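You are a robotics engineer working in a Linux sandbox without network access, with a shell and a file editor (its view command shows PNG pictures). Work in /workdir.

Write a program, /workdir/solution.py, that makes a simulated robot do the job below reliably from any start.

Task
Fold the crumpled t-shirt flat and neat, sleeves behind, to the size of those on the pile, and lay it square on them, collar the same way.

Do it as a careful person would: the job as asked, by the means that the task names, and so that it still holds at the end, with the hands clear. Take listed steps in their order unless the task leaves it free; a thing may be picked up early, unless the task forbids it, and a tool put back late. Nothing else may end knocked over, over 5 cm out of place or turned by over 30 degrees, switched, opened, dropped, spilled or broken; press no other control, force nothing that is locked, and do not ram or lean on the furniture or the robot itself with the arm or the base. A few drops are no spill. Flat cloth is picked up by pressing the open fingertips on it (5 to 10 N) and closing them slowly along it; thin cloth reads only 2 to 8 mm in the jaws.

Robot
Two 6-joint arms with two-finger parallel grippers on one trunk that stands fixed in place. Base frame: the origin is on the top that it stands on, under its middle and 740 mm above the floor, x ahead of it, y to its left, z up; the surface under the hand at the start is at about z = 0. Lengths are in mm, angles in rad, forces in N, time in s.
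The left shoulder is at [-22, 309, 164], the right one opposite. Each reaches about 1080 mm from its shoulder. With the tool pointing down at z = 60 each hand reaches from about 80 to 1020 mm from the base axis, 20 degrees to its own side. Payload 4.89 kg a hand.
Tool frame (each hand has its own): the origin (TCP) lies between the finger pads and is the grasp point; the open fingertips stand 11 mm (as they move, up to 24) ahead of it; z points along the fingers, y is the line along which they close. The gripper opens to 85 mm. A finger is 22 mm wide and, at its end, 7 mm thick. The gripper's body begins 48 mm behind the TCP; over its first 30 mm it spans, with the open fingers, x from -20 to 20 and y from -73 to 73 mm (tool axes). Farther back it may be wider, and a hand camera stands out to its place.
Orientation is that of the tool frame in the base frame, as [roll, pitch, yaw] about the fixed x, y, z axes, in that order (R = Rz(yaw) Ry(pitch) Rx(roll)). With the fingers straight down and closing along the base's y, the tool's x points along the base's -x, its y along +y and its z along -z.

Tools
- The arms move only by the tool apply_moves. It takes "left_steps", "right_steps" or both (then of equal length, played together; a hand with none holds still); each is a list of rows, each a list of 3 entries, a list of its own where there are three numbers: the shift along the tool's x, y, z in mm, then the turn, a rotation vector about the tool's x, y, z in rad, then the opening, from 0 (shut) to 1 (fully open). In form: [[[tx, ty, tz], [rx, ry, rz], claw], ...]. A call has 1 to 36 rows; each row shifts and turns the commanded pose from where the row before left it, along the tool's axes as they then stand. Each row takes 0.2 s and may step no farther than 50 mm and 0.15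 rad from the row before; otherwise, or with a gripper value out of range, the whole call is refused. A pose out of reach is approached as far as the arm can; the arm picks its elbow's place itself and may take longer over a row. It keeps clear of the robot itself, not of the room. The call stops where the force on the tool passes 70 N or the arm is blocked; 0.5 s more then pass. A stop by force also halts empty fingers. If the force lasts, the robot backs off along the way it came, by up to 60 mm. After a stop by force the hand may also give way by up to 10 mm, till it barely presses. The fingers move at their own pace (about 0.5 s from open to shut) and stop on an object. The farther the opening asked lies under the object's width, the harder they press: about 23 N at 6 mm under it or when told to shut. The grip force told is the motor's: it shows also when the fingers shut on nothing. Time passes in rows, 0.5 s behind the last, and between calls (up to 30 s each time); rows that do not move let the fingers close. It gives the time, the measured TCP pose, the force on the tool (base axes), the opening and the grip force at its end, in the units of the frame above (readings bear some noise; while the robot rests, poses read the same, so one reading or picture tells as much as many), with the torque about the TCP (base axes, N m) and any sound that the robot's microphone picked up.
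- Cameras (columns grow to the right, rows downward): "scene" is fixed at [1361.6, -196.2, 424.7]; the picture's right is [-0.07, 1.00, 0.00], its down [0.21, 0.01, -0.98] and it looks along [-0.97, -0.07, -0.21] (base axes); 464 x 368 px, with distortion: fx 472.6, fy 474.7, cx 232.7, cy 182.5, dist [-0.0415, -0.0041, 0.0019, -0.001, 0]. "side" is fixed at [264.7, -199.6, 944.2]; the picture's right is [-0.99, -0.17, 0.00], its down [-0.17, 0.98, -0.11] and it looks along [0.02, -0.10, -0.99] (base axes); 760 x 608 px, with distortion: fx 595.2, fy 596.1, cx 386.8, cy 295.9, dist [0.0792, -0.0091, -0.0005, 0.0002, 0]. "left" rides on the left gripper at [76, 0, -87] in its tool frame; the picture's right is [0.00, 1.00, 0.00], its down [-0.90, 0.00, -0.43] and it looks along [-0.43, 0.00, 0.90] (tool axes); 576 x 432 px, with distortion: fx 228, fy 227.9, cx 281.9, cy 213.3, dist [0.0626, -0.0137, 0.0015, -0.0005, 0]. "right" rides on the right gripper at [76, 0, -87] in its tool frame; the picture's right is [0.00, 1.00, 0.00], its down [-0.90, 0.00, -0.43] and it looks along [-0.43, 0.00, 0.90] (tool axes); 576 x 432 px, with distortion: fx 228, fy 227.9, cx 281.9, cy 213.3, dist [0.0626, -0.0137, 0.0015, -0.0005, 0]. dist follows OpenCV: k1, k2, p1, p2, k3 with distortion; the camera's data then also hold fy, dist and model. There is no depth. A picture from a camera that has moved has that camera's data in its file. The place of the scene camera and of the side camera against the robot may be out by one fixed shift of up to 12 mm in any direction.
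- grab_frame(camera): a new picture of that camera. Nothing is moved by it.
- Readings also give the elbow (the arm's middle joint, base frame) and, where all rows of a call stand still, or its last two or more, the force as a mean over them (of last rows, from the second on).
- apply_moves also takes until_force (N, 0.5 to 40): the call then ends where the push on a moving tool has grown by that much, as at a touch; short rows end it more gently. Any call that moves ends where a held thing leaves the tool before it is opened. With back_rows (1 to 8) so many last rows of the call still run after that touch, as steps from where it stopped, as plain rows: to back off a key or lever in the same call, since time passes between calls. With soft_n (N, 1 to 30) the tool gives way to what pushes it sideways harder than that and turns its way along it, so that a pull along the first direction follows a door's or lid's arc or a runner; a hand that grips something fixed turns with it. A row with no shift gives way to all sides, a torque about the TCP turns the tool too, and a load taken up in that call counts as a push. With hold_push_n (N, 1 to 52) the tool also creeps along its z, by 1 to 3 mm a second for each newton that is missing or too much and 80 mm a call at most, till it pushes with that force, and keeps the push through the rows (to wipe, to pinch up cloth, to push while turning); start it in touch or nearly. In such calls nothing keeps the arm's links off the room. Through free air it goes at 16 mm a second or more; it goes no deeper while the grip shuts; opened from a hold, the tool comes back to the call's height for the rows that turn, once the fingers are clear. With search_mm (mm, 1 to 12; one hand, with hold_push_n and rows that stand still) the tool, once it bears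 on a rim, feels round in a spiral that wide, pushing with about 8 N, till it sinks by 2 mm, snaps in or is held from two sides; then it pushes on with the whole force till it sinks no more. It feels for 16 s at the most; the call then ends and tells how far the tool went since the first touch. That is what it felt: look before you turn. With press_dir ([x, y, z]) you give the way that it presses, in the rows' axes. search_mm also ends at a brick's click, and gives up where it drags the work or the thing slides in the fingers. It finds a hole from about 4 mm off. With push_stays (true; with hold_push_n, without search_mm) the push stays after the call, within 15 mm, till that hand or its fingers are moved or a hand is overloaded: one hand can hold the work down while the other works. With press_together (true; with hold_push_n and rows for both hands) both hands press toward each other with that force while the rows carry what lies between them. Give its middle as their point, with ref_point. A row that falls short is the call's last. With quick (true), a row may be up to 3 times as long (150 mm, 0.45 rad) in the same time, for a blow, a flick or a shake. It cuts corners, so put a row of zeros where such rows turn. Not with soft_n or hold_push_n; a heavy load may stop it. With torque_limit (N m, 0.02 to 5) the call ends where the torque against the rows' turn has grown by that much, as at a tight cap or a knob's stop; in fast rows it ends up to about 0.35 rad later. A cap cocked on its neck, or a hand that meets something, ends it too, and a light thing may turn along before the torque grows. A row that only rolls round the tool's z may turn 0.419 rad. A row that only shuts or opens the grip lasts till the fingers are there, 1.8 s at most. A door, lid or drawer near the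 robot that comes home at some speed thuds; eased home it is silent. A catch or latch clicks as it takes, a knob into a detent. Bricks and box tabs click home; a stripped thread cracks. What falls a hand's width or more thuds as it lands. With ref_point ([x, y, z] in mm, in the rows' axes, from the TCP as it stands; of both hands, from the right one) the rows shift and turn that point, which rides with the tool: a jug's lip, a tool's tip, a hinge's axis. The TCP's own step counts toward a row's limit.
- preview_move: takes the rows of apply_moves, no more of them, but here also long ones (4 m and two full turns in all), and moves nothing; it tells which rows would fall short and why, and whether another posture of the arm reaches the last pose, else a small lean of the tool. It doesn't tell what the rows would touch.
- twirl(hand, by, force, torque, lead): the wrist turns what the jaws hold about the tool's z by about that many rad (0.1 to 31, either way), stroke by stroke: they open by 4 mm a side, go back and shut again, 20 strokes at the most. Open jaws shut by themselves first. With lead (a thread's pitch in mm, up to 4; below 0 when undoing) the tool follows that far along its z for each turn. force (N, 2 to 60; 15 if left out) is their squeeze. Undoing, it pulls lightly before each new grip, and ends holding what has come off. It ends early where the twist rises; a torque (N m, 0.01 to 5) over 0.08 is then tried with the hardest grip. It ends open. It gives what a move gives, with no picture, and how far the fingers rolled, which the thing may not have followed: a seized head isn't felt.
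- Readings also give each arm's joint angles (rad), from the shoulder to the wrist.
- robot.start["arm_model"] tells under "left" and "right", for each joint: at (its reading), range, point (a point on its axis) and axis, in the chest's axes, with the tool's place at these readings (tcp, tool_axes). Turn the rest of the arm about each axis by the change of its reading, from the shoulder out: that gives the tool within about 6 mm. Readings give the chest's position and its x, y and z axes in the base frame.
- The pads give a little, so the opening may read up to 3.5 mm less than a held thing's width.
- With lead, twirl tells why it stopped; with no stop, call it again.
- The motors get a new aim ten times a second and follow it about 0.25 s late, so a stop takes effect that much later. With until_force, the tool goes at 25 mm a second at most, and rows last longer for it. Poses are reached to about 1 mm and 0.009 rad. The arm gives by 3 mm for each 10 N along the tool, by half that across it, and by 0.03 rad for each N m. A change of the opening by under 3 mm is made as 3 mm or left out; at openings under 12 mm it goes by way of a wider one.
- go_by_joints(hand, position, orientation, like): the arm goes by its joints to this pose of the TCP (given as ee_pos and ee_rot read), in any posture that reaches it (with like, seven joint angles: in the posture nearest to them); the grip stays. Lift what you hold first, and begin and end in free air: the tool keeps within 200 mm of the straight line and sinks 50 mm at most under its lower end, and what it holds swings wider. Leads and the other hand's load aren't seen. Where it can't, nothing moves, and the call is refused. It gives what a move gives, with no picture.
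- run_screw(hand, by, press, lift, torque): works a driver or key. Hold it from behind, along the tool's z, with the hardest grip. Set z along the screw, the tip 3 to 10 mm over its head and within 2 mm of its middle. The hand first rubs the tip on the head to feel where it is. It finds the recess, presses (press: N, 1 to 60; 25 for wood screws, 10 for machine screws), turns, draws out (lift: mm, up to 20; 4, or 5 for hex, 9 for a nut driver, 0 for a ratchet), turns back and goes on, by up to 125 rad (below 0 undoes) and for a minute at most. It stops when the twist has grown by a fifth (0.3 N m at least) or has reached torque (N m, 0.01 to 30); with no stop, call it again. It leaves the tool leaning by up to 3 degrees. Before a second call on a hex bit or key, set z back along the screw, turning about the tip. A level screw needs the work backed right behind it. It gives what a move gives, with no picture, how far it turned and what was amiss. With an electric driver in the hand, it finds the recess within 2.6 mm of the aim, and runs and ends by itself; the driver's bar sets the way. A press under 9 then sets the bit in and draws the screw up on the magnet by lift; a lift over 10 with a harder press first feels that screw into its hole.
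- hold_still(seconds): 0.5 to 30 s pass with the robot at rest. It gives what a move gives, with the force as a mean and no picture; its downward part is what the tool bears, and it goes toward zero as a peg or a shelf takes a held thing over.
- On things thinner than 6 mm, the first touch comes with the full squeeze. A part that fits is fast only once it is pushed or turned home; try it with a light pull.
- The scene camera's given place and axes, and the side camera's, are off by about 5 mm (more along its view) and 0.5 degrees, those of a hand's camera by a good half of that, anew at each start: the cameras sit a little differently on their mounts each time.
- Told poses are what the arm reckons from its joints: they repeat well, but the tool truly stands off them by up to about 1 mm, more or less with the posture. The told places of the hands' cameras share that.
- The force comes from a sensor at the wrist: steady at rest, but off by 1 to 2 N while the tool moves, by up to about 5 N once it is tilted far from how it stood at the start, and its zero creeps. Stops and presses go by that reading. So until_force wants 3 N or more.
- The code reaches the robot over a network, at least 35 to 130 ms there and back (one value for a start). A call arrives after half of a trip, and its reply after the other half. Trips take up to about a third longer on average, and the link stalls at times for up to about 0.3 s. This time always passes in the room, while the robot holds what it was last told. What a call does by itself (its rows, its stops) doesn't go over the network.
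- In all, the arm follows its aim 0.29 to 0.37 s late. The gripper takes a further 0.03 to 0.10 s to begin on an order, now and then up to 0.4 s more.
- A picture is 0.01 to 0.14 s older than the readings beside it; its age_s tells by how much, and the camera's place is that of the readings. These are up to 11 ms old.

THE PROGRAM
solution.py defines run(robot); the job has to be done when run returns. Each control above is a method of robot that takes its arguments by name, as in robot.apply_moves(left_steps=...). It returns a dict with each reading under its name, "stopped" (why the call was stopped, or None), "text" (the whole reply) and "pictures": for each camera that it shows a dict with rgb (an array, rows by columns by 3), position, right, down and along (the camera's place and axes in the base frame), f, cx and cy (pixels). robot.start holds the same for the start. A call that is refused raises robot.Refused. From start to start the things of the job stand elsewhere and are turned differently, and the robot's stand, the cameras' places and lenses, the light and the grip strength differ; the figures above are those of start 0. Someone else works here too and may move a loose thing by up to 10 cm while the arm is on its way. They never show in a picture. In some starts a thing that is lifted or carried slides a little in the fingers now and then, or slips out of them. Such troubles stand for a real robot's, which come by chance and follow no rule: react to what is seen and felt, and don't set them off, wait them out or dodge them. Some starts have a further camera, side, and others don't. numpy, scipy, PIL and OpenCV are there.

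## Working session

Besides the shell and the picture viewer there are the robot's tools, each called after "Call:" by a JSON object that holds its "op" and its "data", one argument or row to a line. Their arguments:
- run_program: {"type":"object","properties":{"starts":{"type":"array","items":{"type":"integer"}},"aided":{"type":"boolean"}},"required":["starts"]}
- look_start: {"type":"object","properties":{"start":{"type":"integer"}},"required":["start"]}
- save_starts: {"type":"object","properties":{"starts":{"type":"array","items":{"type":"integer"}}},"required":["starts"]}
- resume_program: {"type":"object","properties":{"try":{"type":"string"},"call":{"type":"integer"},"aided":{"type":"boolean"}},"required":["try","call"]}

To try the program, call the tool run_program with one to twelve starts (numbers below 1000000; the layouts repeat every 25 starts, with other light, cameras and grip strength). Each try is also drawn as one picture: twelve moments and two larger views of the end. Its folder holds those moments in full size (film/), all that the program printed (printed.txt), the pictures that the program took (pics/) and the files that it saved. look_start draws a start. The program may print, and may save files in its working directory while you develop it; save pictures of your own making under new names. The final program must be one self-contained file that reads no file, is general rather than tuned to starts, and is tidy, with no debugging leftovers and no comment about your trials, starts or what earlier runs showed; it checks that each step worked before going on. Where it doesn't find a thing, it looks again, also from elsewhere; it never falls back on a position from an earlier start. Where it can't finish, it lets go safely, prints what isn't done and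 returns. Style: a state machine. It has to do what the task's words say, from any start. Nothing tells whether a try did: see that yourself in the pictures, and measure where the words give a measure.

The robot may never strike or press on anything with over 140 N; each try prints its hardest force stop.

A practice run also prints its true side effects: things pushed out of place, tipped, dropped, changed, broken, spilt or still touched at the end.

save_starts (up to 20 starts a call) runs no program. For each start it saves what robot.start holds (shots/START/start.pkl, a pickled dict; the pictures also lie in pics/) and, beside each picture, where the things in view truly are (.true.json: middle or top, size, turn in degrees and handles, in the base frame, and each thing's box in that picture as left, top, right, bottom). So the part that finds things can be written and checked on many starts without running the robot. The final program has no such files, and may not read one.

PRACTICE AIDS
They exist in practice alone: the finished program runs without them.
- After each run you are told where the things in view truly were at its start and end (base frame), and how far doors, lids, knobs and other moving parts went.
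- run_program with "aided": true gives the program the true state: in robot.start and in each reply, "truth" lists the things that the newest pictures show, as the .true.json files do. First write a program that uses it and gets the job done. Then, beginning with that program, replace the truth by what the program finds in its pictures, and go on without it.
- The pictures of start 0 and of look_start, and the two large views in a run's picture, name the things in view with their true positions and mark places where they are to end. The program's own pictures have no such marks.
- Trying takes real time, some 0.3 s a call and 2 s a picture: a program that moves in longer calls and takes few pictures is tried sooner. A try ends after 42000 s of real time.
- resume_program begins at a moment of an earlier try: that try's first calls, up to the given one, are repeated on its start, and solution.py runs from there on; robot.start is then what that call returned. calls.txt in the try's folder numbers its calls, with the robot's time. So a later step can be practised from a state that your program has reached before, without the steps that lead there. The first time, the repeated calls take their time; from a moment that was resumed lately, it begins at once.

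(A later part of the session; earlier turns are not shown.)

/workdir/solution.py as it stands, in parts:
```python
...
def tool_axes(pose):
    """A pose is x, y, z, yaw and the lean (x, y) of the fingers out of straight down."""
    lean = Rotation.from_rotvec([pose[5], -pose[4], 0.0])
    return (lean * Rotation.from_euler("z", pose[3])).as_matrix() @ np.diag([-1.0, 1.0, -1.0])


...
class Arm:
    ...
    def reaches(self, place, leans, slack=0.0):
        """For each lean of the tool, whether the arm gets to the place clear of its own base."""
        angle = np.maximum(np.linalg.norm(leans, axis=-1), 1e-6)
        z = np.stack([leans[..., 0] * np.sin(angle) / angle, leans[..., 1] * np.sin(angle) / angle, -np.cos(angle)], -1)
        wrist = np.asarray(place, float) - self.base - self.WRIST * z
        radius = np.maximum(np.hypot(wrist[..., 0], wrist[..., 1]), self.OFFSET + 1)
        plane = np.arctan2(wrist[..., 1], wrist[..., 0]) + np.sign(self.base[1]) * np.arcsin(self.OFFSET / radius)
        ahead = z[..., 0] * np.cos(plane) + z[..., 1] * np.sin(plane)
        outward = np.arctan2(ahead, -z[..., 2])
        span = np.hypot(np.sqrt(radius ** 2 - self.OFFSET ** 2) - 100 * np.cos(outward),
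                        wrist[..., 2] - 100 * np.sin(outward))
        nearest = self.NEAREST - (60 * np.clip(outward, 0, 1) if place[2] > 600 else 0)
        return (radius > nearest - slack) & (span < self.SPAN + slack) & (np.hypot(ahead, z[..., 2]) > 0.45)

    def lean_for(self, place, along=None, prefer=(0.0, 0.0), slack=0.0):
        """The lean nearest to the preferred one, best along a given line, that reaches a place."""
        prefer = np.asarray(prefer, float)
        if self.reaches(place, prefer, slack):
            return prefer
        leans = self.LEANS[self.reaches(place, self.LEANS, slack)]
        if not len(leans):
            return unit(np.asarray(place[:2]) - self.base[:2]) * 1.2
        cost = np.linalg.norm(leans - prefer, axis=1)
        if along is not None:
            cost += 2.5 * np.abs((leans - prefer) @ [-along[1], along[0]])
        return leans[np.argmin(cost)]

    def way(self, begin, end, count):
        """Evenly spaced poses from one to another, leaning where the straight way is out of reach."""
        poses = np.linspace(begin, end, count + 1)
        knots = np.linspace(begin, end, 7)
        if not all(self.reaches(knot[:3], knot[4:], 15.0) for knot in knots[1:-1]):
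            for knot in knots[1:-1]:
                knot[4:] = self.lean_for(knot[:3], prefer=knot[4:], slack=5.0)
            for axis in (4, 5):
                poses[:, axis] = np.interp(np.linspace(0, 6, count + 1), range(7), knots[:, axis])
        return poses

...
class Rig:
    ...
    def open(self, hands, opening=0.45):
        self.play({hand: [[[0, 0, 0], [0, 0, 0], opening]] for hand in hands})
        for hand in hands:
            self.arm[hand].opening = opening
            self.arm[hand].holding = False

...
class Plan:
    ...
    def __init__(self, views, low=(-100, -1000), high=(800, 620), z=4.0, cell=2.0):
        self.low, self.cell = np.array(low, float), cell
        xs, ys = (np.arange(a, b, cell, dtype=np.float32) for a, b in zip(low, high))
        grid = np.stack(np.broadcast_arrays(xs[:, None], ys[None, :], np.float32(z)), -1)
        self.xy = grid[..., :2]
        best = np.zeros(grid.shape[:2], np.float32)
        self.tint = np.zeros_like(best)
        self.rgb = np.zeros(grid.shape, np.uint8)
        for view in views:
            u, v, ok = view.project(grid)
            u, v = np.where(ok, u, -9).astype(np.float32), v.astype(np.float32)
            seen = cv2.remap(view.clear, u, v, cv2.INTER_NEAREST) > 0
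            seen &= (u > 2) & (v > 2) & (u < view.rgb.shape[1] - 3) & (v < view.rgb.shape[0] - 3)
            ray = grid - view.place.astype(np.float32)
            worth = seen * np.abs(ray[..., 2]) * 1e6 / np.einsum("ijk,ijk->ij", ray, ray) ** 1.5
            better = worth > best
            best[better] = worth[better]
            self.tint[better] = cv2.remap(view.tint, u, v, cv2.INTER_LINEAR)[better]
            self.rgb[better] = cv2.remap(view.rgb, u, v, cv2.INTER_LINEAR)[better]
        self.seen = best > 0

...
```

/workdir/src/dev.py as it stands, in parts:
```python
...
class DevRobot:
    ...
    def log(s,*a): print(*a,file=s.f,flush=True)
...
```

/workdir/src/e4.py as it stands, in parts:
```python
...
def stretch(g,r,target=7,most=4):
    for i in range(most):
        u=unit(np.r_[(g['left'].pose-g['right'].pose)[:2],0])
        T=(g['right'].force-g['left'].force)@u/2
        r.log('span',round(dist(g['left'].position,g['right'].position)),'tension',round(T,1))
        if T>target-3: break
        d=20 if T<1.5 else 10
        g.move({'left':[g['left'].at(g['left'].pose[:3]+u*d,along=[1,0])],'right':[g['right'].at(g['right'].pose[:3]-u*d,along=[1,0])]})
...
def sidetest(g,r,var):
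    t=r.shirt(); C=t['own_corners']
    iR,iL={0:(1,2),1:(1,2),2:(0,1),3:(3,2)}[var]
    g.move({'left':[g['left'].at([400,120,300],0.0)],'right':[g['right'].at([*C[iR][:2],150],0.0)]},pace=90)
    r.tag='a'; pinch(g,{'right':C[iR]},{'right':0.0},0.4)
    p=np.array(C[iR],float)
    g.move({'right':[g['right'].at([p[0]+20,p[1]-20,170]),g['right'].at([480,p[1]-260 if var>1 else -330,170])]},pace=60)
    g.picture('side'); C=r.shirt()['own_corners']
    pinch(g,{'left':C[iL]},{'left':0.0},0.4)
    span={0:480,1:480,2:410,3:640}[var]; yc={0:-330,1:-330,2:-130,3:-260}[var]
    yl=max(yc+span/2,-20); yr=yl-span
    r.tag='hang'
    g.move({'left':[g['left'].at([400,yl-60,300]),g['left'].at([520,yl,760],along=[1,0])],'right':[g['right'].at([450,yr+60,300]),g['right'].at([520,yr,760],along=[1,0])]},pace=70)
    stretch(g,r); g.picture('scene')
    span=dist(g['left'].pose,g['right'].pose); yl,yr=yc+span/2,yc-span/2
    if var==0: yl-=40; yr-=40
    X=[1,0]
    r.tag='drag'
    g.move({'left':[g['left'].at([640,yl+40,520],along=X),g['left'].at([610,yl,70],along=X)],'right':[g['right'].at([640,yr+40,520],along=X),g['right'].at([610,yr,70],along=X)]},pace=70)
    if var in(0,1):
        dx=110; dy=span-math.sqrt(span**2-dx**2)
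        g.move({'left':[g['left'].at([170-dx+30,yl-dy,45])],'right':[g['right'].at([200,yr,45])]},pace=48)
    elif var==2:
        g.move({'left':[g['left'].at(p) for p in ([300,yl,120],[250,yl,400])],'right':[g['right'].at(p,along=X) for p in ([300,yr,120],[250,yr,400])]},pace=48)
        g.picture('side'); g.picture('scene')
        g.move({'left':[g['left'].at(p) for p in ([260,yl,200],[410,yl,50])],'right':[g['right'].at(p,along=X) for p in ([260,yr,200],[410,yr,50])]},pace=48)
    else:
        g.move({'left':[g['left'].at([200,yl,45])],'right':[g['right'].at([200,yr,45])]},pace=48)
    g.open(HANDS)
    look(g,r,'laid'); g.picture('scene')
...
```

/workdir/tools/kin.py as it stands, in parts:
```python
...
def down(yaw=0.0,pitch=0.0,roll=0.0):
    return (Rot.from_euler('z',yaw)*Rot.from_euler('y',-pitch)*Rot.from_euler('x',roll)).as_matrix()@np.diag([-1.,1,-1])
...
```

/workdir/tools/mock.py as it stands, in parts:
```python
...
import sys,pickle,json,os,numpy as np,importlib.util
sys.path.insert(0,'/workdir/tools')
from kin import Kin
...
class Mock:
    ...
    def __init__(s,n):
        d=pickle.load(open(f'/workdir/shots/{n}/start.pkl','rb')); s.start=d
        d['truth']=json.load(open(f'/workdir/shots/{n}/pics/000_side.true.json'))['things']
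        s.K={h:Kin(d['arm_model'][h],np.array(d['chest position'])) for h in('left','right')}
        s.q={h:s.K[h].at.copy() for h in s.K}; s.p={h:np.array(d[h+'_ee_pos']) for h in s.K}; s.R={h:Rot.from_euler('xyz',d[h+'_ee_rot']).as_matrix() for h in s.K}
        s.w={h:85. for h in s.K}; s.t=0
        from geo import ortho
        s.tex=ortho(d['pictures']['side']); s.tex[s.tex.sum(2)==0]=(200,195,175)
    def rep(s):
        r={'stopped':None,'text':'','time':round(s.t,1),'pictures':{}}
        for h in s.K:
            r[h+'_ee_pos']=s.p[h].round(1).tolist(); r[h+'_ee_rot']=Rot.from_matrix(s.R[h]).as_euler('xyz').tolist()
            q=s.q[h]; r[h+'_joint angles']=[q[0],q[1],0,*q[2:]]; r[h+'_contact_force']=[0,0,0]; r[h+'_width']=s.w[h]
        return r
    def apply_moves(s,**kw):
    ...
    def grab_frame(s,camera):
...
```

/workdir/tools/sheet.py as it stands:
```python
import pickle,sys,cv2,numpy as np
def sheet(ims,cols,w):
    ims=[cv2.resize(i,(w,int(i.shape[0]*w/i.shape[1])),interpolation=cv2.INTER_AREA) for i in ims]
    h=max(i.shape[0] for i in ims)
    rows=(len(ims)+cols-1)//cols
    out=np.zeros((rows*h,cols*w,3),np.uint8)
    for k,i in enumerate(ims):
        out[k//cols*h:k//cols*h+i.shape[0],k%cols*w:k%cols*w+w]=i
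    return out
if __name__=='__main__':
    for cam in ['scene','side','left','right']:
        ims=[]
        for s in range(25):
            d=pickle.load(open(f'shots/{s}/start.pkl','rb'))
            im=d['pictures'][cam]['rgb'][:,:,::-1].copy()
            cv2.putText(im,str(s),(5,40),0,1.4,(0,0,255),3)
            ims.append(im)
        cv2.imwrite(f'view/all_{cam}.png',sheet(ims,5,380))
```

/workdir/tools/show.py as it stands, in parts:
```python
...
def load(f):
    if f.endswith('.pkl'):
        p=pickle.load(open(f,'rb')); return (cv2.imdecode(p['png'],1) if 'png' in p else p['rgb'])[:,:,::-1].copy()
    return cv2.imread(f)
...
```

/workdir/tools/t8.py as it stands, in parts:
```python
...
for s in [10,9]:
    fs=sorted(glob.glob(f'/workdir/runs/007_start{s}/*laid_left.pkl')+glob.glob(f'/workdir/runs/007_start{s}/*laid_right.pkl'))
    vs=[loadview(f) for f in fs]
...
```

View /workdir/view/a.png

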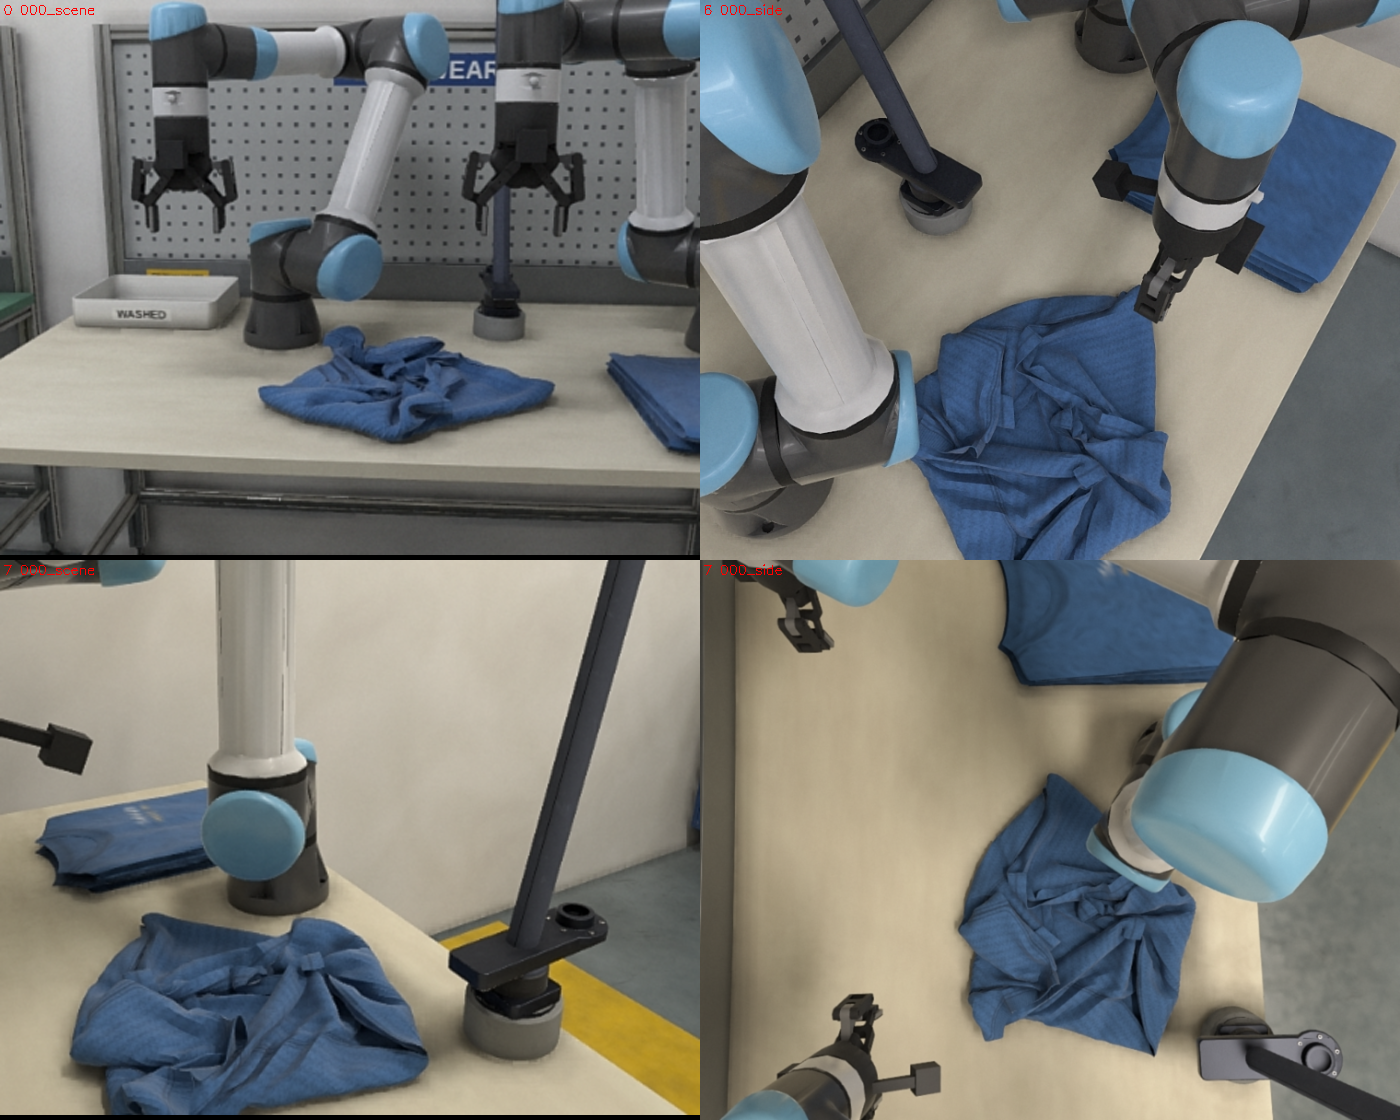

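```bash
cd /workdir; cp src/core.py src/core_old.py; cat > src/core.py <<'E'
import math
from collections import namedtuple

import cv2
import numpy as np
from scipy.spatial.transform import Rotation

HANDS = ("left", "right")
QUARTER = math.pi / 2
UP = np.array([0.0, 0.0, 1.0])


# ---------------------------------------------------------------- geometry

def unit(v):
    v = np.asarray(v, float)
    return v / max(np.linalg.norm(v), 1e-9)


def dist(a, b):
    return float(np.linalg.norm(np.asarray(a, float)[:2] - np.asarray(b, float)[:2]))


def heading(v):
    return math.atan2(v[1], v[0])


def direction(angle):
    return np.array([math.cos(angle), math.sin(angle)])


def wrap(angle, period=2 * math.pi):
    return (angle + period / 2) % period - period / 2


def tool_axes(pose):
    """A pose is x, y, z, yaw and the lean (x, y) of the fingers out of straight down."""
    lean = Rotation.from_rotvec([pose[5], -pose[4], 0.0])
    return (lean * Rotation.from_euler("z", pose[3])).as_matrix() @ np.diag([-1.0, 1.0, -1.0])


def pose_of(position, axes, near_yaw):
    z = axes[:, 2]
    lean = unit(z[:2]) * math.acos(np.clip(-z[2], -1, 1))
    upright = Rotation.from_rotvec([-lean[1], lean[0], 0.0]).as_matrix() @ axes
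    yaw = near_yaw + wrap(heading(-upright[:, 0]) - near_yaw)
    return np.r_[position, yaw, lean]


def clearance(limbs, others):
    """The smallest gap between two sets of capsules."""
    (a, ra), (b, rb) = ((np.concatenate([np.linspace(p, q, 9) for p, q, _ in group]),
                         np.repeat([radius for _, _, radius in group], 9)) for group in (limbs, others))
    return float((np.linalg.norm(a[:, None] - b, axis=2) - ra[:, None] - rb).min())


# ---------------------------------------------------------------- the robot

class Stopped(Exception):
    """A move ended early: the cloth slipped out, or an arm met something."""


class Arm:
    """The build of one arm, its readings, and the pose and opening that it was last told."""
    UPPER, FORE, LINK, OFFSET, WRIST = 425.0, 392.0, 100.0, 133.0, 242.0
    NEAREST, SPAN = 280.0, 790.0
    LEANS = np.array([(x, y) for x in range(-36, 37) for y in range(-36, 37) if math.hypot(x, y) <= 36]) * 0.04

    def __init__(self, name, start):
        self.name = name
        self.base = np.array(start["arm_model"][name]["point"][0]) + start["chest position"]
        self.side = np.sign(self.base[1])
        self.opening, self.holding = 1.0, False
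        self.read(start)
        self.pose = pose_of(self.position, self.turn, 0.0)

    def read(self, reply):
        self.position = np.array(reply[self.name + "_ee_pos"], float)
        self.turn = Rotation.from_euler("xyz", reply[self.name + "_ee_rot"]).as_matrix()
        self.force = np.array(reply[self.name + "_contact_force"], float)
        self.width = reply[self.name + "_width"]

    def plane(self, wrist):
        """The heading of the arm's plane, and how far along it a wrist place lies."""
        x, y = wrist[..., 0] - self.base[0], wrist[..., 1] - self.base[1]
        radius = np.maximum(np.hypot(x, y), self.OFFSET + 1)
        return np.arctan2(y, x) + self.side * np.arcsin(self.OFFSET / radius), np.sqrt(radius ** 2 - self.OFFSET ** 2)

    def limbs(self, pose=None):
        """The arm as capsules (end, end, radius), as it stands or at a pose."""
        tcp, (x, y, z) = (self.position, self.turn.T) if pose is None else (pose[:3], tool_axes(pose).T)
        base, wrist = self.base, tcp - self.WRIST * z
        ahead = np.r_[direction(self.plane(wrist)[0]), 0]
        out = self.side * np.cross(ahead, UP)
        link = self.side * unit(np.cross(out, z))
        knee = wrist - self.OFFSET * out - self.LINK * link
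        span = np.linalg.norm(knee - base)
        rise = math.atan2(knee[2] - base[2], (knee - base) @ ahead)
        rise += math.acos(np.clip((self.UPPER ** 2 + span ** 2 - self.FORE ** 2) / (2 * self.UPPER * span), -1, 1))
        elbow = base + self.UPPER * (math.cos(rise) * ahead + math.sin(rise) * UP)
        return [(base * [1, 1, 0], base + 20 * UP, 78), (base, base + 163 * out, 68),
                (base + 138 * out, elbow + 138 * out, 60), (elbow + 163 * out, elbow + 7 * out, 68),
                (elbow + 7 * out, knee + 7 * out, 50), (knee - 13 * out, knee + self.OFFSET * out, 52),
                (wrist - 120 * link, wrist, 52), (wrist - 25 * z, tcp - 90 * z, 52),
                (tcp - 90 * z + 76 * x, tcp - 90 * z, 30), (tcp - 60 * z - 45 * y, tcp - 60 * z + 45 * y, 32),
                (tcp - 60 * z, tcp + 10 * z, 15 + self.width / 2)]

    def reaches(self, place, leans, slack=0.0):
        """For each lean of the tool, whether the arm gets to the place clear of its own base."""
        angle = np.maximum(np.linalg.norm(leans, axis=-1), 1e-6)
        z = np.stack([leans[..., 0] * np.sin(angle) / angle, leans[..., 1] * np.sin(angle) / angle, -np.cos(angle)], -1)
        wrist = np.asarray(place, float) - self.WRIST * z
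        plane, far = self.plane(wrist)
        ahead = z[..., 0] * np.cos(plane) + z[..., 1] * np.sin(plane)
        outward = np.arctan2(ahead, -z[..., 2])
        span = np.hypot(far - self.LINK * np.cos(outward), wrist[..., 2] - self.base[2] - self.LINK * np.sin(outward))
        nearest = self.NEAREST - np.interp(place[2], [300, 600], [0, 90])
        return ((np.hypot(far, self.OFFSET) > nearest - slack) & (span < self.SPAN + slack)
                & (np.hypot(ahead, z[..., 2]) > 0.45))

    def lean_for(self, place, along=None, prefer=(0.0, 0.0), slack=0.0):
        """The lean nearest to the preferred one, best along a given line, that reaches a place."""
        prefer = np.asarray(prefer, float)
        if self.reaches(place, prefer, slack):
            return prefer
        leans = self.LEANS[self.reaches(place, self.LEANS, slack)]
        if not len(leans):
            return unit(np.asarray(place[:2]) - self.base[:2]) * 1.2
        cost = np.linalg.norm(leans - prefer, axis=1)
        if along is not None:
            cost += 2.5 * np.abs((leans - prefer) @ [-along[1], along[0]])
        return leans[np.argmin(cost)]

    def at(self, place, yaw=None, along=None, prefer=(0.0, 0.0)):
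        return np.r_[place, self.pose[3] if yaw is None else yaw, self.lean_for(place, along, prefer)]

    def can_roll(self, pose):
        return abs(self.plane(pose[:3] - self.WRIST * tool_axes(pose)[:, 2])[0] - pose[3]) < 2.85

    def way(self, begin, end, count):
        """Evenly spaced poses from one to another, leaning where the straight way is out of reach."""
        poses = np.linspace(begin, end, count + 1)
        knots = np.linspace(begin, end, 7)
        if not all(self.reaches(knot[:3], knot[4:], 15.0) for knot in knots[1:-1]):
            for knot in knots[1:-1]:
                knot[4:] = self.lean_for(knot[:3], prefer=knot[4:], slack=5.0)
            for axis in (4, 5):
                poses[:, axis] = np.interp(np.linspace(0, 6, count + 1), range(7), knots[:, axis])
        return poses


class Rig:
    """Both arms: straight moves, the fingers and the hands' cameras."""

    def __init__(self, robot):
        self.robot = robot
        self.arm = {hand: Arm(hand, robot.start) for hand in HANDS}

    def __getitem__(self, hand):
        return self.arm[hand]

    def play(self, rows, **options):
        reply = self.robot.apply_moves(**{hand + "_steps": r for hand, r in rows.items()}, **options)
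        for arm in self.arm.values():
            arm.read(reply)
            arm.holding = arm.opening == 0 and arm.width > 0.8
        return reply["stopped"]

    def resync(self, hands, always=False):
        for hand in hands:
            arm = self.arm[hand]
            if Rotation.from_matrix(arm.turn.T @ tool_axes(arm.pose)).magnitude() > 0.06:
                arm.pose = pose_of(arm.position, arm.turn, arm.pose[3])
            elif always or np.linalg.norm(arm.position - arm.pose[:3]) > 9:
                arm.pose = np.r_[arm.position, arm.pose[3:]]

    def tracks(self, paths, paces):
        """The poses of each row, the hands keeping step from one pose of their paths to the next."""
        track = {hand: [self.arm[hand].pose] for hand in paths}
        most = 0.27 if max(paces) > 50 else 0.12
        for k, pace in enumerate(paces):
            ends = {hand: np.asarray(path[min(k, len(path) - 1)], float) for hand, path in paths.items()}
            least = max(np.linalg.norm((end - track[hand][-1])[:3]) / pace for hand, end in ends.items())
            for count in range(max(math.ceil(least), 1), 99):
                legs = {hand: self.arm[hand].way(track[hand][-1], end, count) for hand, end in ends.items()}
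                steps = np.concatenate([np.diff(leg, axis=0) for leg in legs.values()])
                if np.hypot(steps[:, 3], np.linalg.norm(steps[:, 4:], axis=1)).max() < most:
                    break
            for hand, leg in legs.items():
                track[hand] += list(leg[1:])
        return track

    def move(self, paths, pace=48.0, opening=None, **options):
        """Moves the hands together through their poses, at so many mm a row."""
        paces = np.broadcast_to(pace, max(len(path) for path in paths.values()))
        track, rows = self.tracks(paths, paces), {}
        for hand, poses in track.items():
            if opening is not None:
                self.arm[hand].opening = opening
            axes = [tool_axes(pose) for pose in poses]
            rows[hand] = [[(axes[i].T @ (poses[i + 1] - poses[i])[:3]).tolist(),
                           Rotation.from_matrix(axes[i].T @ axes[i + 1]).as_rotvec().tolist(), self.arm[hand].opening]
                          for i in range(len(poses) - 1)]
        if max(paces) > 50:
            options["quick"] = True
        for first in range(0, len(next(iter(rows.values()))), 36):
            stopped = self.play({hand: r[first:first + 36] for hand, r in rows.items()}, **options)
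            for hand in paths:
                arm, poses = self.arm[hand], track[hand][first:first + 37]
                arm.pose = min(poses, key=lambda p: np.linalg.norm(p[:3] - arm.position)) if stopped else poses[-1]
            self.resync(paths, always=bool(stopped))
            if stopped:
                raise Stopped(stopped)

    def fingers(self, hands, opening, **options):
        for hand in hands:
            self.arm[hand].opening = opening
        self.play({hand: [[[0, 0, 0], [0, 0, 0], opening]] for hand in hands}, **options)
        self.resync(hands, always=bool(options))

    def picture(self, camera):
        return View(self.robot.grab_frame(camera=camera)["pictures"][camera], camera, self.arm)


# ---------------------------------------------------------------- pictures

class View:
    """One picture of a hand's camera, with what of it is hidden by the robot."""

    def __init__(self, picture, camera, arms):
        self.rgb = np.asarray(picture["rgb"])
        self.place = np.array(picture["position"], float)
        self.axes = np.array([picture[k] for k in ("right", "down", "along")], float)
        self.focal = np.array([picture["f"], picture.get("fy", picture["f"])], float)
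        self.centre = np.array([picture["cx"], picture["cy"]], float)
        self.lens = list(picture.get("dist", [0.0] * 5))
        self.clear = np.ones(self.rgb.shape[:2], np.uint8)
        for hand, arm in arms.items():
            self.hide(arm.limbs()[:5] if hand == camera else arm.limbs())
        tips = arms[camera].position + 27 * arms[camera].turn[:, 2] + 14 * arms[camera].turn[:, 0]
        self.clear[int(self.project(tips)[1]):] = 0

    def hide(self, limbs):
        circle = np.array([direction(a) for a in np.linspace(0, 2 * math.pi, 12, endpoint=False)])
        for a, b, radius in limbs:
            for ball in np.linspace(a, b, int(np.linalg.norm(b - a) / 25) + 2):
                ray = ball - self.place
                far = np.linalg.norm(ray)
                if far < 1.1 * radius:
                    continue
                side = unit(np.cross(ray, self.axes[0] + 0.01))
                ring = ball + circle @ [side, np.cross(unit(ray), side)] * radius / math.sqrt(1 - (radius / far) ** 2)
                u, v, ok = self.project(ring)
                if ok.sum() >= 3:
                    cv2.fillConvexPoly(self.clear, cv2.convexHull(np.c_[u, v][ok].astype(np.int32)), 0)

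    def project(self, points):
        local = (np.asarray(points, np.float32) - self.place.astype(np.float32)) @ self.axes.T.astype(np.float32)
        depth = np.maximum(local[..., 2], 1.0)
        x, y = local[..., 0] / depth, local[..., 1] / depth
        r2 = np.minimum(x * x + y * y, 4.0)
        k1, k2, p1, p2, k3 = self.lens
        gain = 1 + r2 * (k1 + r2 * (k2 + r2 * k3))
        u = (x * gain + 2 * p1 * x * y + p2 * (r2 + 2 * x * x)) * float(self.focal[0]) + float(self.centre[0])
        v = (y * gain + 2 * p2 * x * y + p1 * (r2 + 2 * y * y)) * float(self.focal[1]) + float(self.centre[1])
        return u, v, (local[..., 2] > 1) & (x * x + y * y < 36)


class Plan:
    """Pictures laid together as seen from straight above, at one height; colours are relative to the table's."""
    LOW, HIGH, CELL = np.array([-100.0, -1020.0]), (800.0, 620.0), 2.0

    def __init__(self, views, z=4.0):
        xs, ys = (np.arange(a, b, self.CELL, dtype=np.float32) for a, b in zip(self.LOW, self.HIGH))
        grid = np.stack(np.broadcast_arrays(xs[:, None], ys[None, :], np.float32(z)), -1)
        self.xy = grid[..., :2]
        best = np.zeros(grid.shape[:2], np.float32)
        self.colour = np.zeros(grid.shape, np.float32)
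        for view in views:
            u, v, ok = view.project(grid)
            u, v = np.where(ok, u, -9).astype(np.float32), v.astype(np.float32)
            seen = cv2.remap(view.clear, u, v, cv2.INTER_NEAREST) > 0
            seen &= (u > 2) & (v > 2) & (u < view.rgb.shape[1] - 3) & (v < view.rgb.shape[0] - 3)
            if seen.sum() < 500:
                continue
            colour = cv2.remap(cv2.GaussianBlur(view.rgb.astype(np.float32), (0, 0), 0.6) + 6, u, v, cv2.INTER_LINEAR)
            samples = colour[seen][::7]
            colour /= np.median(samples[samples.sum(1) >= np.percentile(samples.sum(1), 75)], axis=0)
            ray = grid - view.place.astype(np.float32)
            worth = seen * np.abs(ray[..., 2]) * 1e6 / np.einsum("ijk,ijk->ij", ray, ray) ** 1.5
            better = worth > best
            best[better], self.colour[better] = worth[better], colour[better]
        self.seen = best > 0
        self.tint = np.log((self.colour[..., 2] + 1e-3) / (self.colour[..., 0] + 1e-3))
        self.blue = cv2.morphologyEx((self.tint > 0.5).astype(np.uint8), cv2.MORPH_OPEN, disc(1))

    def places(self, pixels):
        return self.LOW + np.asarray(pixels, float).reshape(-1, 2)[:, ::-1] * self.CELL

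    def pixels(self, places):
        return np.round((np.asarray(places, float).reshape(-1, 2) - self.LOW)[:, ::-1] / self.CELL).astype(np.int32)

    def sample(self, image, places):
        columns, rows = np.clip(self.pixels(places), 0, np.array(image.shape[1::-1]) - 1).T
        return image[rows, columns]

    def front_edge(self):
        """How far ahead the table ends."""
        table = self.seen & (np.abs(self.tint) < 0.17) & (self.colour[..., 1] > 0.62)
        table = cv2.morphologyEx(table.astype(np.uint8), cv2.MORPH_OPEN, disc(4))
        columns = np.flatnonzero(table.any(0))
        last = len(table) - 1 - np.argmax(table[::-1, columns], axis=0)
        return float(self.LOW[0] + self.CELL * np.percentile(last, 70))


def disc(radius):
    return cv2.getStructuringElement(cv2.MORPH_ELLIPSE, (2 * radius + 1, 2 * radius + 1))


def signed_distance(inside):
    """The distance to a mask's border in cells, below zero within it."""
    within, without = (cv2.distanceTransform(m.astype(np.uint8), cv2.DIST_L2, 5) for m in (inside > 0, inside == 0))
    return np.where(inside > 0, 0.5 - within, without - 0.5).astype(np.float32)


def patches(mask, least):
    """The mask's connected parts with their holes filled, the largest first."""
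    contours = cv2.findContours(mask.astype(np.uint8), cv2.RETR_EXTERNAL, cv2.CHAIN_APPROX_NONE)[0]
    contours = sorted((c for c in contours if cv2.contourArea(c) * Plan.CELL ** 2 > least), key=cv2.contourArea)
    return [cv2.fillPoly(np.zeros(mask.shape, np.uint8), [c], 1) for c in contours[::-1]]


def rim(mask):
    return max(cv2.findContours(mask, cv2.RETR_EXTERNAL, cv2.CHAIN_APPROX_NONE)[0], key=len)[:, 0]
E
cat > src/see.py <<'E'


class Outline:
    """A t-shirt's outline, flat or folded down to a size: u across from the middle, v down from the collar's tips."""
    LENGTH, HALF = 660.0, 236.0
    SIDE = np.array([(0, 17), (45, 12), (78, 0), (93, 18), (206, 68), (365, 185), (277, 307), (HALF, 283), (HALF, LENGTH)])
    CELL, LOW = 4.0, np.array([-1000.0, -700.0])
    AROUND = np.stack(np.meshgrid(*[[0, -1, 1]] * 3), -1).reshape(-1, 3) * [1 / 280, 1, 1]

    def __init__(self, width=None, length=LENGTH):
        side = self.SIDE if width is None else np.r_[self.SIDE[:4], [(width / 2, self.top(width / 2)), (width / 2, length)]]
        self.corners = np.r_[side, side[:0:-1] * [-1, 1]]
        inside = np.zeros((2000, 2000), np.uint8)
        cv2.fillPoly(inside, [np.round(self.corners - self.LOW).astype(np.int32)], 1)
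        self.field = np.ascontiguousarray(signed_distance(inside)[::int(self.CELL), ::int(self.CELL)])

    def outside(self, u, v):
        """How far points lie outside the outline; below zero within it."""
        column, row = (((np.atleast_2d(w) - low) / self.CELL).astype(np.float32) for w, low in zip((u, v), self.LOW))
        return cv2.remap(self.field, column, row, cv2.INTER_LINEAR, borderMode=cv2.BORDER_REPLICATE)

    @classmethod
    def top(cls, u):
        return float(np.interp(abs(u), cls.SIDE[:6, 0], cls.SIDE[:6, 1]))

    @staticmethod
    def material(poses, spots):
        """The (u, v) of spots; a pose is the shirt's turn and the (u, v) of the spots' origin."""
        turn, u, v = (np.reshape(poses, (-1, 3))[:, k, None].astype(np.float32) for k in range(3))
        a, b = np.asarray(spots, np.float32).reshape(-1, 2).T
        return u + b * np.cos(turn) + a * np.sin(turn), v + b * np.sin(turn) - a * np.cos(turn)

    @staticmethod
    def spots(pose, points):
        du, dv = (np.reshape(points, (-1, 2)) - pose[1:]).T
        return np.c_[du * math.sin(pose[0]) - dv * math.cos(pose[0]), du * math.cos(pose[0]) + dv * math.sin(pose[0])]

    def settle(self, pose, spots, weights, stiffness=0.0, steps=(8, 6, 4, 3, 2, 1, 1)):
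        """The pose near a given one that best lays the outline on spots of a border."""
        first = pose
        for step in steps:
            tries = pose + self.AROUND * step
            costs = np.minimum(np.abs(self.outside(*self.material(tries, spots))), 10 + 2 * step) @ weights
            pose = tries[np.argmin(costs / weights.sum() + stiffness * np.abs(tries - first) @ [280, 1, 1])]
        return pose


class Frame:
    """Axes on the table: a along a line, b to its right."""

    def __init__(self, origin, along):
        self.origin, self.along = np.asarray(origin, float), unit(along)
        self.across = self.along[::-1] * [1, -1]

    def local(self, places):
        return (np.reshape(places, (-1, 2)) - self.origin) @ np.array([self.along, self.across]).T

    def world(self, spots):
        return self.origin + np.reshape(spots, (-1, 2)) @ np.array([self.along, self.across])


class Sight:
    """What one look shows of the loose shirt: where it lies, and where the table is bare."""

    def __init__(self, plan, cloth, known):
        self.plan, self.cloth = plan, cloth
        self.bare = known & (1 - cloth)
        self.gap = signed_distance(cloth) * plan.CELL
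        self.middle = plan.xy[cloth > 0].mean(0)
        self.rim = plan.places(rim(cloth))
        self.border = self.rim[plan.sample(cv2.erode(known | cloth, disc(3)), self.rim) > 0]
        self.area = float(cloth.sum()) * plan.CELL ** 2

    def depth(self, places):
        return -self.plan.sample(self.gap, places)

    def inward(self, place, depth):
        """The nearest place that lies so deep within the cloth, and the way in."""
        deep = self.plan.xy[self.gap <= -min(depth, -self.gap.min())]
        grip = deep[np.argmin(np.linalg.norm(deep - place, axis=1))].astype(float)
        cloth = self.plan.xy[self.cloth > 0]
        return grip, heading(cloth[np.linalg.norm(cloth - grip, axis=1) < 90].mean(0) - place)

    def print_area(self, corners):
        """How much print shows on the cloth within some corners."""
        zone = cv2.fillConvexPoly(np.zeros_like(self.cloth), self.plan.pixels(corners), 1) > 0
        return float((zone & (self.gap < -8) & (self.plan.tint < 0.5) & self.plan.seen).sum()) * self.plan.CELL ** 2


FLAT = Outline()
Grip = namedtuple("Grip", "point place cost")


class Lay:
    """The outline fitted to a shirt that lies folded over once, along the line that it was held by."""
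    MIRROR = np.array([[1, 1], [1, -1]])

    def __init__(self, sight, held):
        self.sight = sight
        self.crease = self.find_crease(held)
        sparse = np.zeros(sight.cloth.shape, bool)
        sparse[::18, ::18] = True
        groups = [sight.border[::max(1, len(sight.border) // 130)], sight.plan.xy[sparse & (sight.gap < -12)],
                  sight.plan.xy[sparse & (sight.bare > 0) & (sight.gap > 12) & (sight.gap < 170)]]
        groups = [spots[spots[:, 1] > 18] for spots in map(self.crease.local, groups)]
        self.kind = np.concatenate([np.full(len(spots), k) for k, spots in enumerate(groups)])
        self.spots = np.concatenate(groups)
        self.held = self.crease.local(held) * [1, 0]
        nearest = np.linalg.norm(self.spots[:, None] - self.held, axis=2).min(1)
        weights = np.interp(nearest, [100, 220], [0.3, 1.0]) * np.array([1.0, 0.5, 0.5])[self.kind]
        self.weights = (weights / max(weights[self.kind == 0].sum(), 1)).astype(np.float32)
        self.halves, self.misfit = self.search() if len(groups[0]) > 20 else (np.zeros((2, 3)), 9.0)

    def find_crease(self, held):
        crease = Frame(np.mean(held, axis=0), np.subtract(*held))
        for band in (70, 25, 10):
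            a, b = crease.local(self.sight.border).T
            on = (np.abs(a) < dist(*held) / 2 - 50) & (np.abs(b) < band)
            if on.sum() > 30:
                slope, offset = np.polyfit(a[on], b[on], 1)
                crease = Frame(crease.origin + offset * crease.across, crease.along + slope * crease.across)
        return crease

    def misfits(self, halves, cap, step=1):
        """How badly each pair of poses, for the half as it lies and the half folded over, explains the sight."""
        spots, kind = self.spots[::step], self.kind[::step]
        out = np.minimum(*(FLAT.outside(*FLAT.material(halves[:, k], spots * self.MIRROR[k])) for k in (0, 1)))
        wrong = np.maximum(out * (kind != 2), -out * (kind != 1))
        loose = np.clip(FLAT.outside(*FLAT.material(halves.mean(1), self.held)) - 30, 0, 100).sum(1)
        apart = np.abs(halves[:, 0] - halves[:, 1]) @ [280, 1, 1]
        return np.minimum(wrong, cap) @ self.weights[::step] * step / cap + loose / 400 + apart / 1000

    def search(self):
        grid = np.meshgrid(np.radians(np.arange(-180, 180, 6)), np.arange(0, 250, 25), np.arange(50, 660, 25))
        halves = np.stack(grid, -1).reshape(-1, 1, 3).repeat(2, axis=1)
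        halves = halves[np.argsort(self.misfits(halves, 45, 2))]
        moves = np.concatenate([Outline.AROUND[:, None] * np.array(which)[:, None] for which in ((1, 1), (1, 0), (0, 1))])
        for step, cap, keep in ((14, 40, 120), (12, 35, 100), (10, 30, 70), (8, 30, 50), (8, 25, 30), (6, 25, 20),
                                (6, 25, 12), (4, 25, 8), (4, 25, 5), (3, 25, 3), (2, 25, 2), (2, 25, 1), (1, 25, 1)):
            tries = halves[:keep, None] + moves * step
            costs = self.misfits(tries.reshape(-1, 2, 3), cap).reshape(len(tries), -1)
            halves = tries[range(len(tries)), costs.argmin(1)][np.argsort(costs.min(1))]
        return halves[0], float(costs.min())

    def half_of(self, point):
        return int(sum(FLAT.spots(pose, point)[0, 1] for pose in self.halves) < 0)

    def place(self, point):
        half = self.half_of(point)
        return self.crease.world(FLAT.spots(self.halves[half], point) * self.MIRROR[half])[0]

    def locate(self, point):
        """Where a point near the shirt's rim lies by the border round it, and how much of that border bears it out."""
        half = self.half_of(point)
        pose = self.halves[half]
        spots = self.crease.local(self.sight.border)
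        spots = spots[spots[:, 1] > 18] * self.MIRROR[half]
        weights = np.exp(-np.sum((spots - FLAT.spots(pose, point)) ** 2, axis=1) / 130 ** 2) + 1e-6
        centre = FLAT.spots(pose, point)[0]
        pose = FLAT.settle(np.r_[pose[0], point], spots - centre, weights, 0.06)
        support = (np.abs(FLAT.outside(*FLAT.material(pose, spots - centre))[0]) < 7) @ weights * Plan.CELL / 230
        return self.crease.world((FLAT.spots(pose, point) + centre) * self.MIRROR[half])[0], support

    def grip(self, point):
        """A pinch at a point of the shirt, if nothing but that part of it would be caught."""
        place, support = self.locate(point)
        a, b = self.crease.local(place)[0]
        other = 1 - self.half_of(point)
        covered = FLAT.outside(*FLAT.material(self.halves[other], [a, b] * self.MIRROR[other]))[0, 0] < 12
        if b < 50:
            inside = self.sight.inward(place, 15)[0]
            return Grip(point, inside, 70 + dist(inside, place)) if dist(inside, place) < 45 else None
        if covered or support < 0.35 or self.sight.depth(place)[0] < 4:
            return None
        return Grip(point, place, 60 * max(0.0, 0.7 - support))

    def crease_at(self, v):
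        """How far from the shirt's middle the crease runs, at a height; the larger half counts."""
        turn, u, at = self.halves[int(self.halves[0, 1] > 0)]
        return abs(u - (v - at) * math.tan(turn))

    def lies_lengthwise(self):
        """Whether the crease runs down one side of the shirt, with the collar to the left."""
        return self.misfit < 0.35 and abs(wrap(self.halves[:, 0].mean())) < 0.25 and abs(self.halves[:, 1].mean()) > 80

    def far_side(self):
        return 1 if self.halves[:, 1].mean() < 0 else -1

    def face_up(self):
        side = self.far_side()
        return self.sight.print_area([self.place((side * u, v)) for u, v in ((-20, 120), (170, 120), (170, 300), (-20, 300))]) > 120
E
cat > tools/lib.py <<'E'
import sys,pickle,glob,cv2,re,types,time,numpy as np
sys.path.insert(0,'/workdir/tools')
from sheet import sheet
def module(parts=('core','see','job')):
    m=types.ModuleType('m'); exec(compile(''.join(open(f'/workdir/src/{p}.py').read() for p in parts),'/tmp/m.py','exec'),m.__dict__)
    open('/tmp/m.py','w').write(''.join(open(f'/workdir/src/{p}.py').read() for p in parts)); return m
def loadp(f):
    p=pickle.load(open(f,'rb'))
    if 'png' in p: p['rgb']=cv2.imdecode(p['png'],1)
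    return p
def loadview(f,mod):
    p=loadp(f); st=p['state']
    arms={h:mod.Arm(h,st) for h in mod.HANDS}
    v=mod.View(p,p['camera'],arms); v.state=st; v.arms=arms
    return v
def top(plan,marks=(),scale=1.0,label='',box=(0,620,-900,250),gain=1.0,im=None):
    im=np.clip(plan.colour*[215,208,190]*gain,0,255).astype('u1') if im is None else im
    i0,i1=[int((x-plan.LOW[0])/2) for x in box[:2]]; j0,j1=[int((y-plan.LOW[1])/2) for y in box[2:]]
    im=im[i0:i1,j0:j1][::-1,::-1,::-1].copy()
    im=cv2.resize(im,None,fx=scale,fy=scale,interpolation=cv2.INTER_AREA if scale<1 else cv2.INTER_CUBIC)
    def px(p): return (int(((box[3]-p[1])/2-0.5)*scale),int(((box[1]-p[0])/2-0.5)*scale))
    for x in range(-300,1000,100):
        for y in range(-1100,800,100): cv2.circle(im,px((x,y)),1,(0,0,255),-1)
        cv2.putText(im,str(x),(2,px((x,0))[1]+3),0,0.33,(0,200,255),1)
    for y in range(-1100,800,100): cv2.putText(im,str(y),(px((0,y))[0]-12,im.shape[0]-3),0,0.33,(0,200,255),1)
    for m in marks:
        if isinstance(m[0],str):
            c=m[2] if len(m)>2 else (0,255,255)
            cv2.circle(im,px(m[1]),3,c,1); cv2.putText(im,m[0],(px(m[1])[0]+4,px(m[1])[1]-3),0,0.4,c,1)
        else:
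            cv2.polylines(im,[np.array([px(q) for q in m[0]])],True,m[1],1)
    cv2.putText(im,label,(30,14),0,0.5,(255,0,255),1)
    return im
def truthmarks(st):
    t=[t for t in (st.get('truth') or []) if 'neck' in t]
    if not t: return []
    return [(n,c) for n,c in zip(['HR','HL','SL','SR','N'],t[0]['own_corners']+[t[0]['neck']])]
def laymarks(m,lay):
    O=m.FLAT.corners; O=np.concatenate([np.linspace(a,b,20) for a,b in zip(O,np.roll(O,-1,0))])
    return [([lay.place(p) for p in O],(0,255,0))]
E
cat > tools/t9.py <<'E'
from lib import *
m=module(('core','see'))
ims=[]
for s in [5,8,9,10,11,12]:
    fs=sorted(glob.glob(f'/workdir/runs/007_start{s}/*laid_left.pkl')+glob.glob(f'/workdir/runs/007_start{s}/*laid_right.pkl'))
    vs=[loadview(f,m) for f in fs]
    t0=time.time(); pl=m.Plan(vs); e=pl.front_edge(); t1=time.time()-t0
    L=[l for l in open(f'/workdir/runs/007_start{s}/log.txt') if ' diag n=1  ' in l][-1]
    held=[np.array(list(map(float,x.split()))[:2]) for x in re.findall(r'[LR]\[([^\]]*)\]',L)]
    known=(pl.seen&(pl.xy[...,0]<e-3)&(pl.xy[...,1]<(97 if s==9 else 135))).astype('u1')
    si=m.Sight(pl,m.patches(pl.blue&known,5000)[0],known)
    t0=time.time(); lay=m.Lay(si,held); dt=time.time()-t0
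    print(s,e,lay.halves.round(2).tolist(),round(lay.misfit,2),round(t1,2),round(dt,2))
    mk=[]
    for side in(1,-1):
        for p in [(143,62),(200,88),(290,150),(143,640),(216,640),(216,560)]:
            g=lay.grip(np.array([side*p[0],p[1]],float))
            if g: mk.append((f'{side*p[0]},{p[1]}:{g.cost:.0f}',g.place,(255,255,255)))
    ims.append(top(pl,marks=truthmarks(vs[0].state)+laymarks(m,lay)+mk,scale=1.3,label=f'{s} {lay.misfit:.2f}'))
cv2.imwrite('/workdir/view/a.png',sheet(ims,2,ims[0].shape[1]))
E
cd tools; python3 t9.py
```

```text
5 552.0 [[-2.55, -1.0, 370.0], [-2.28, -1.0, 378.0]] 0.3 0.13 0.74
8 548.0 [[-1.58, 5.0, 187.0], [-1.58, 5.0, 202.0]] 0.17 0.12 0.65
9 550.0 [[-0.59, 20.0, 364.0], [-0.71, 18.0, 392.0]] 0.16 0.11 0.67
10 560.0 [[2.76, -37.0, 369.0], [2.76, -19.0, 367.0]] 0.25 0.12 0.78
11 552.0 [[2.48, 16.0, 313.0], [2.48, 74.0, 289.0]] 0.27 0.14 0.94
12 552.0 [[1.11, 59.0, 282.0], [1.18, 59.0, 280.0]] 0.6 0.16 0.82
```

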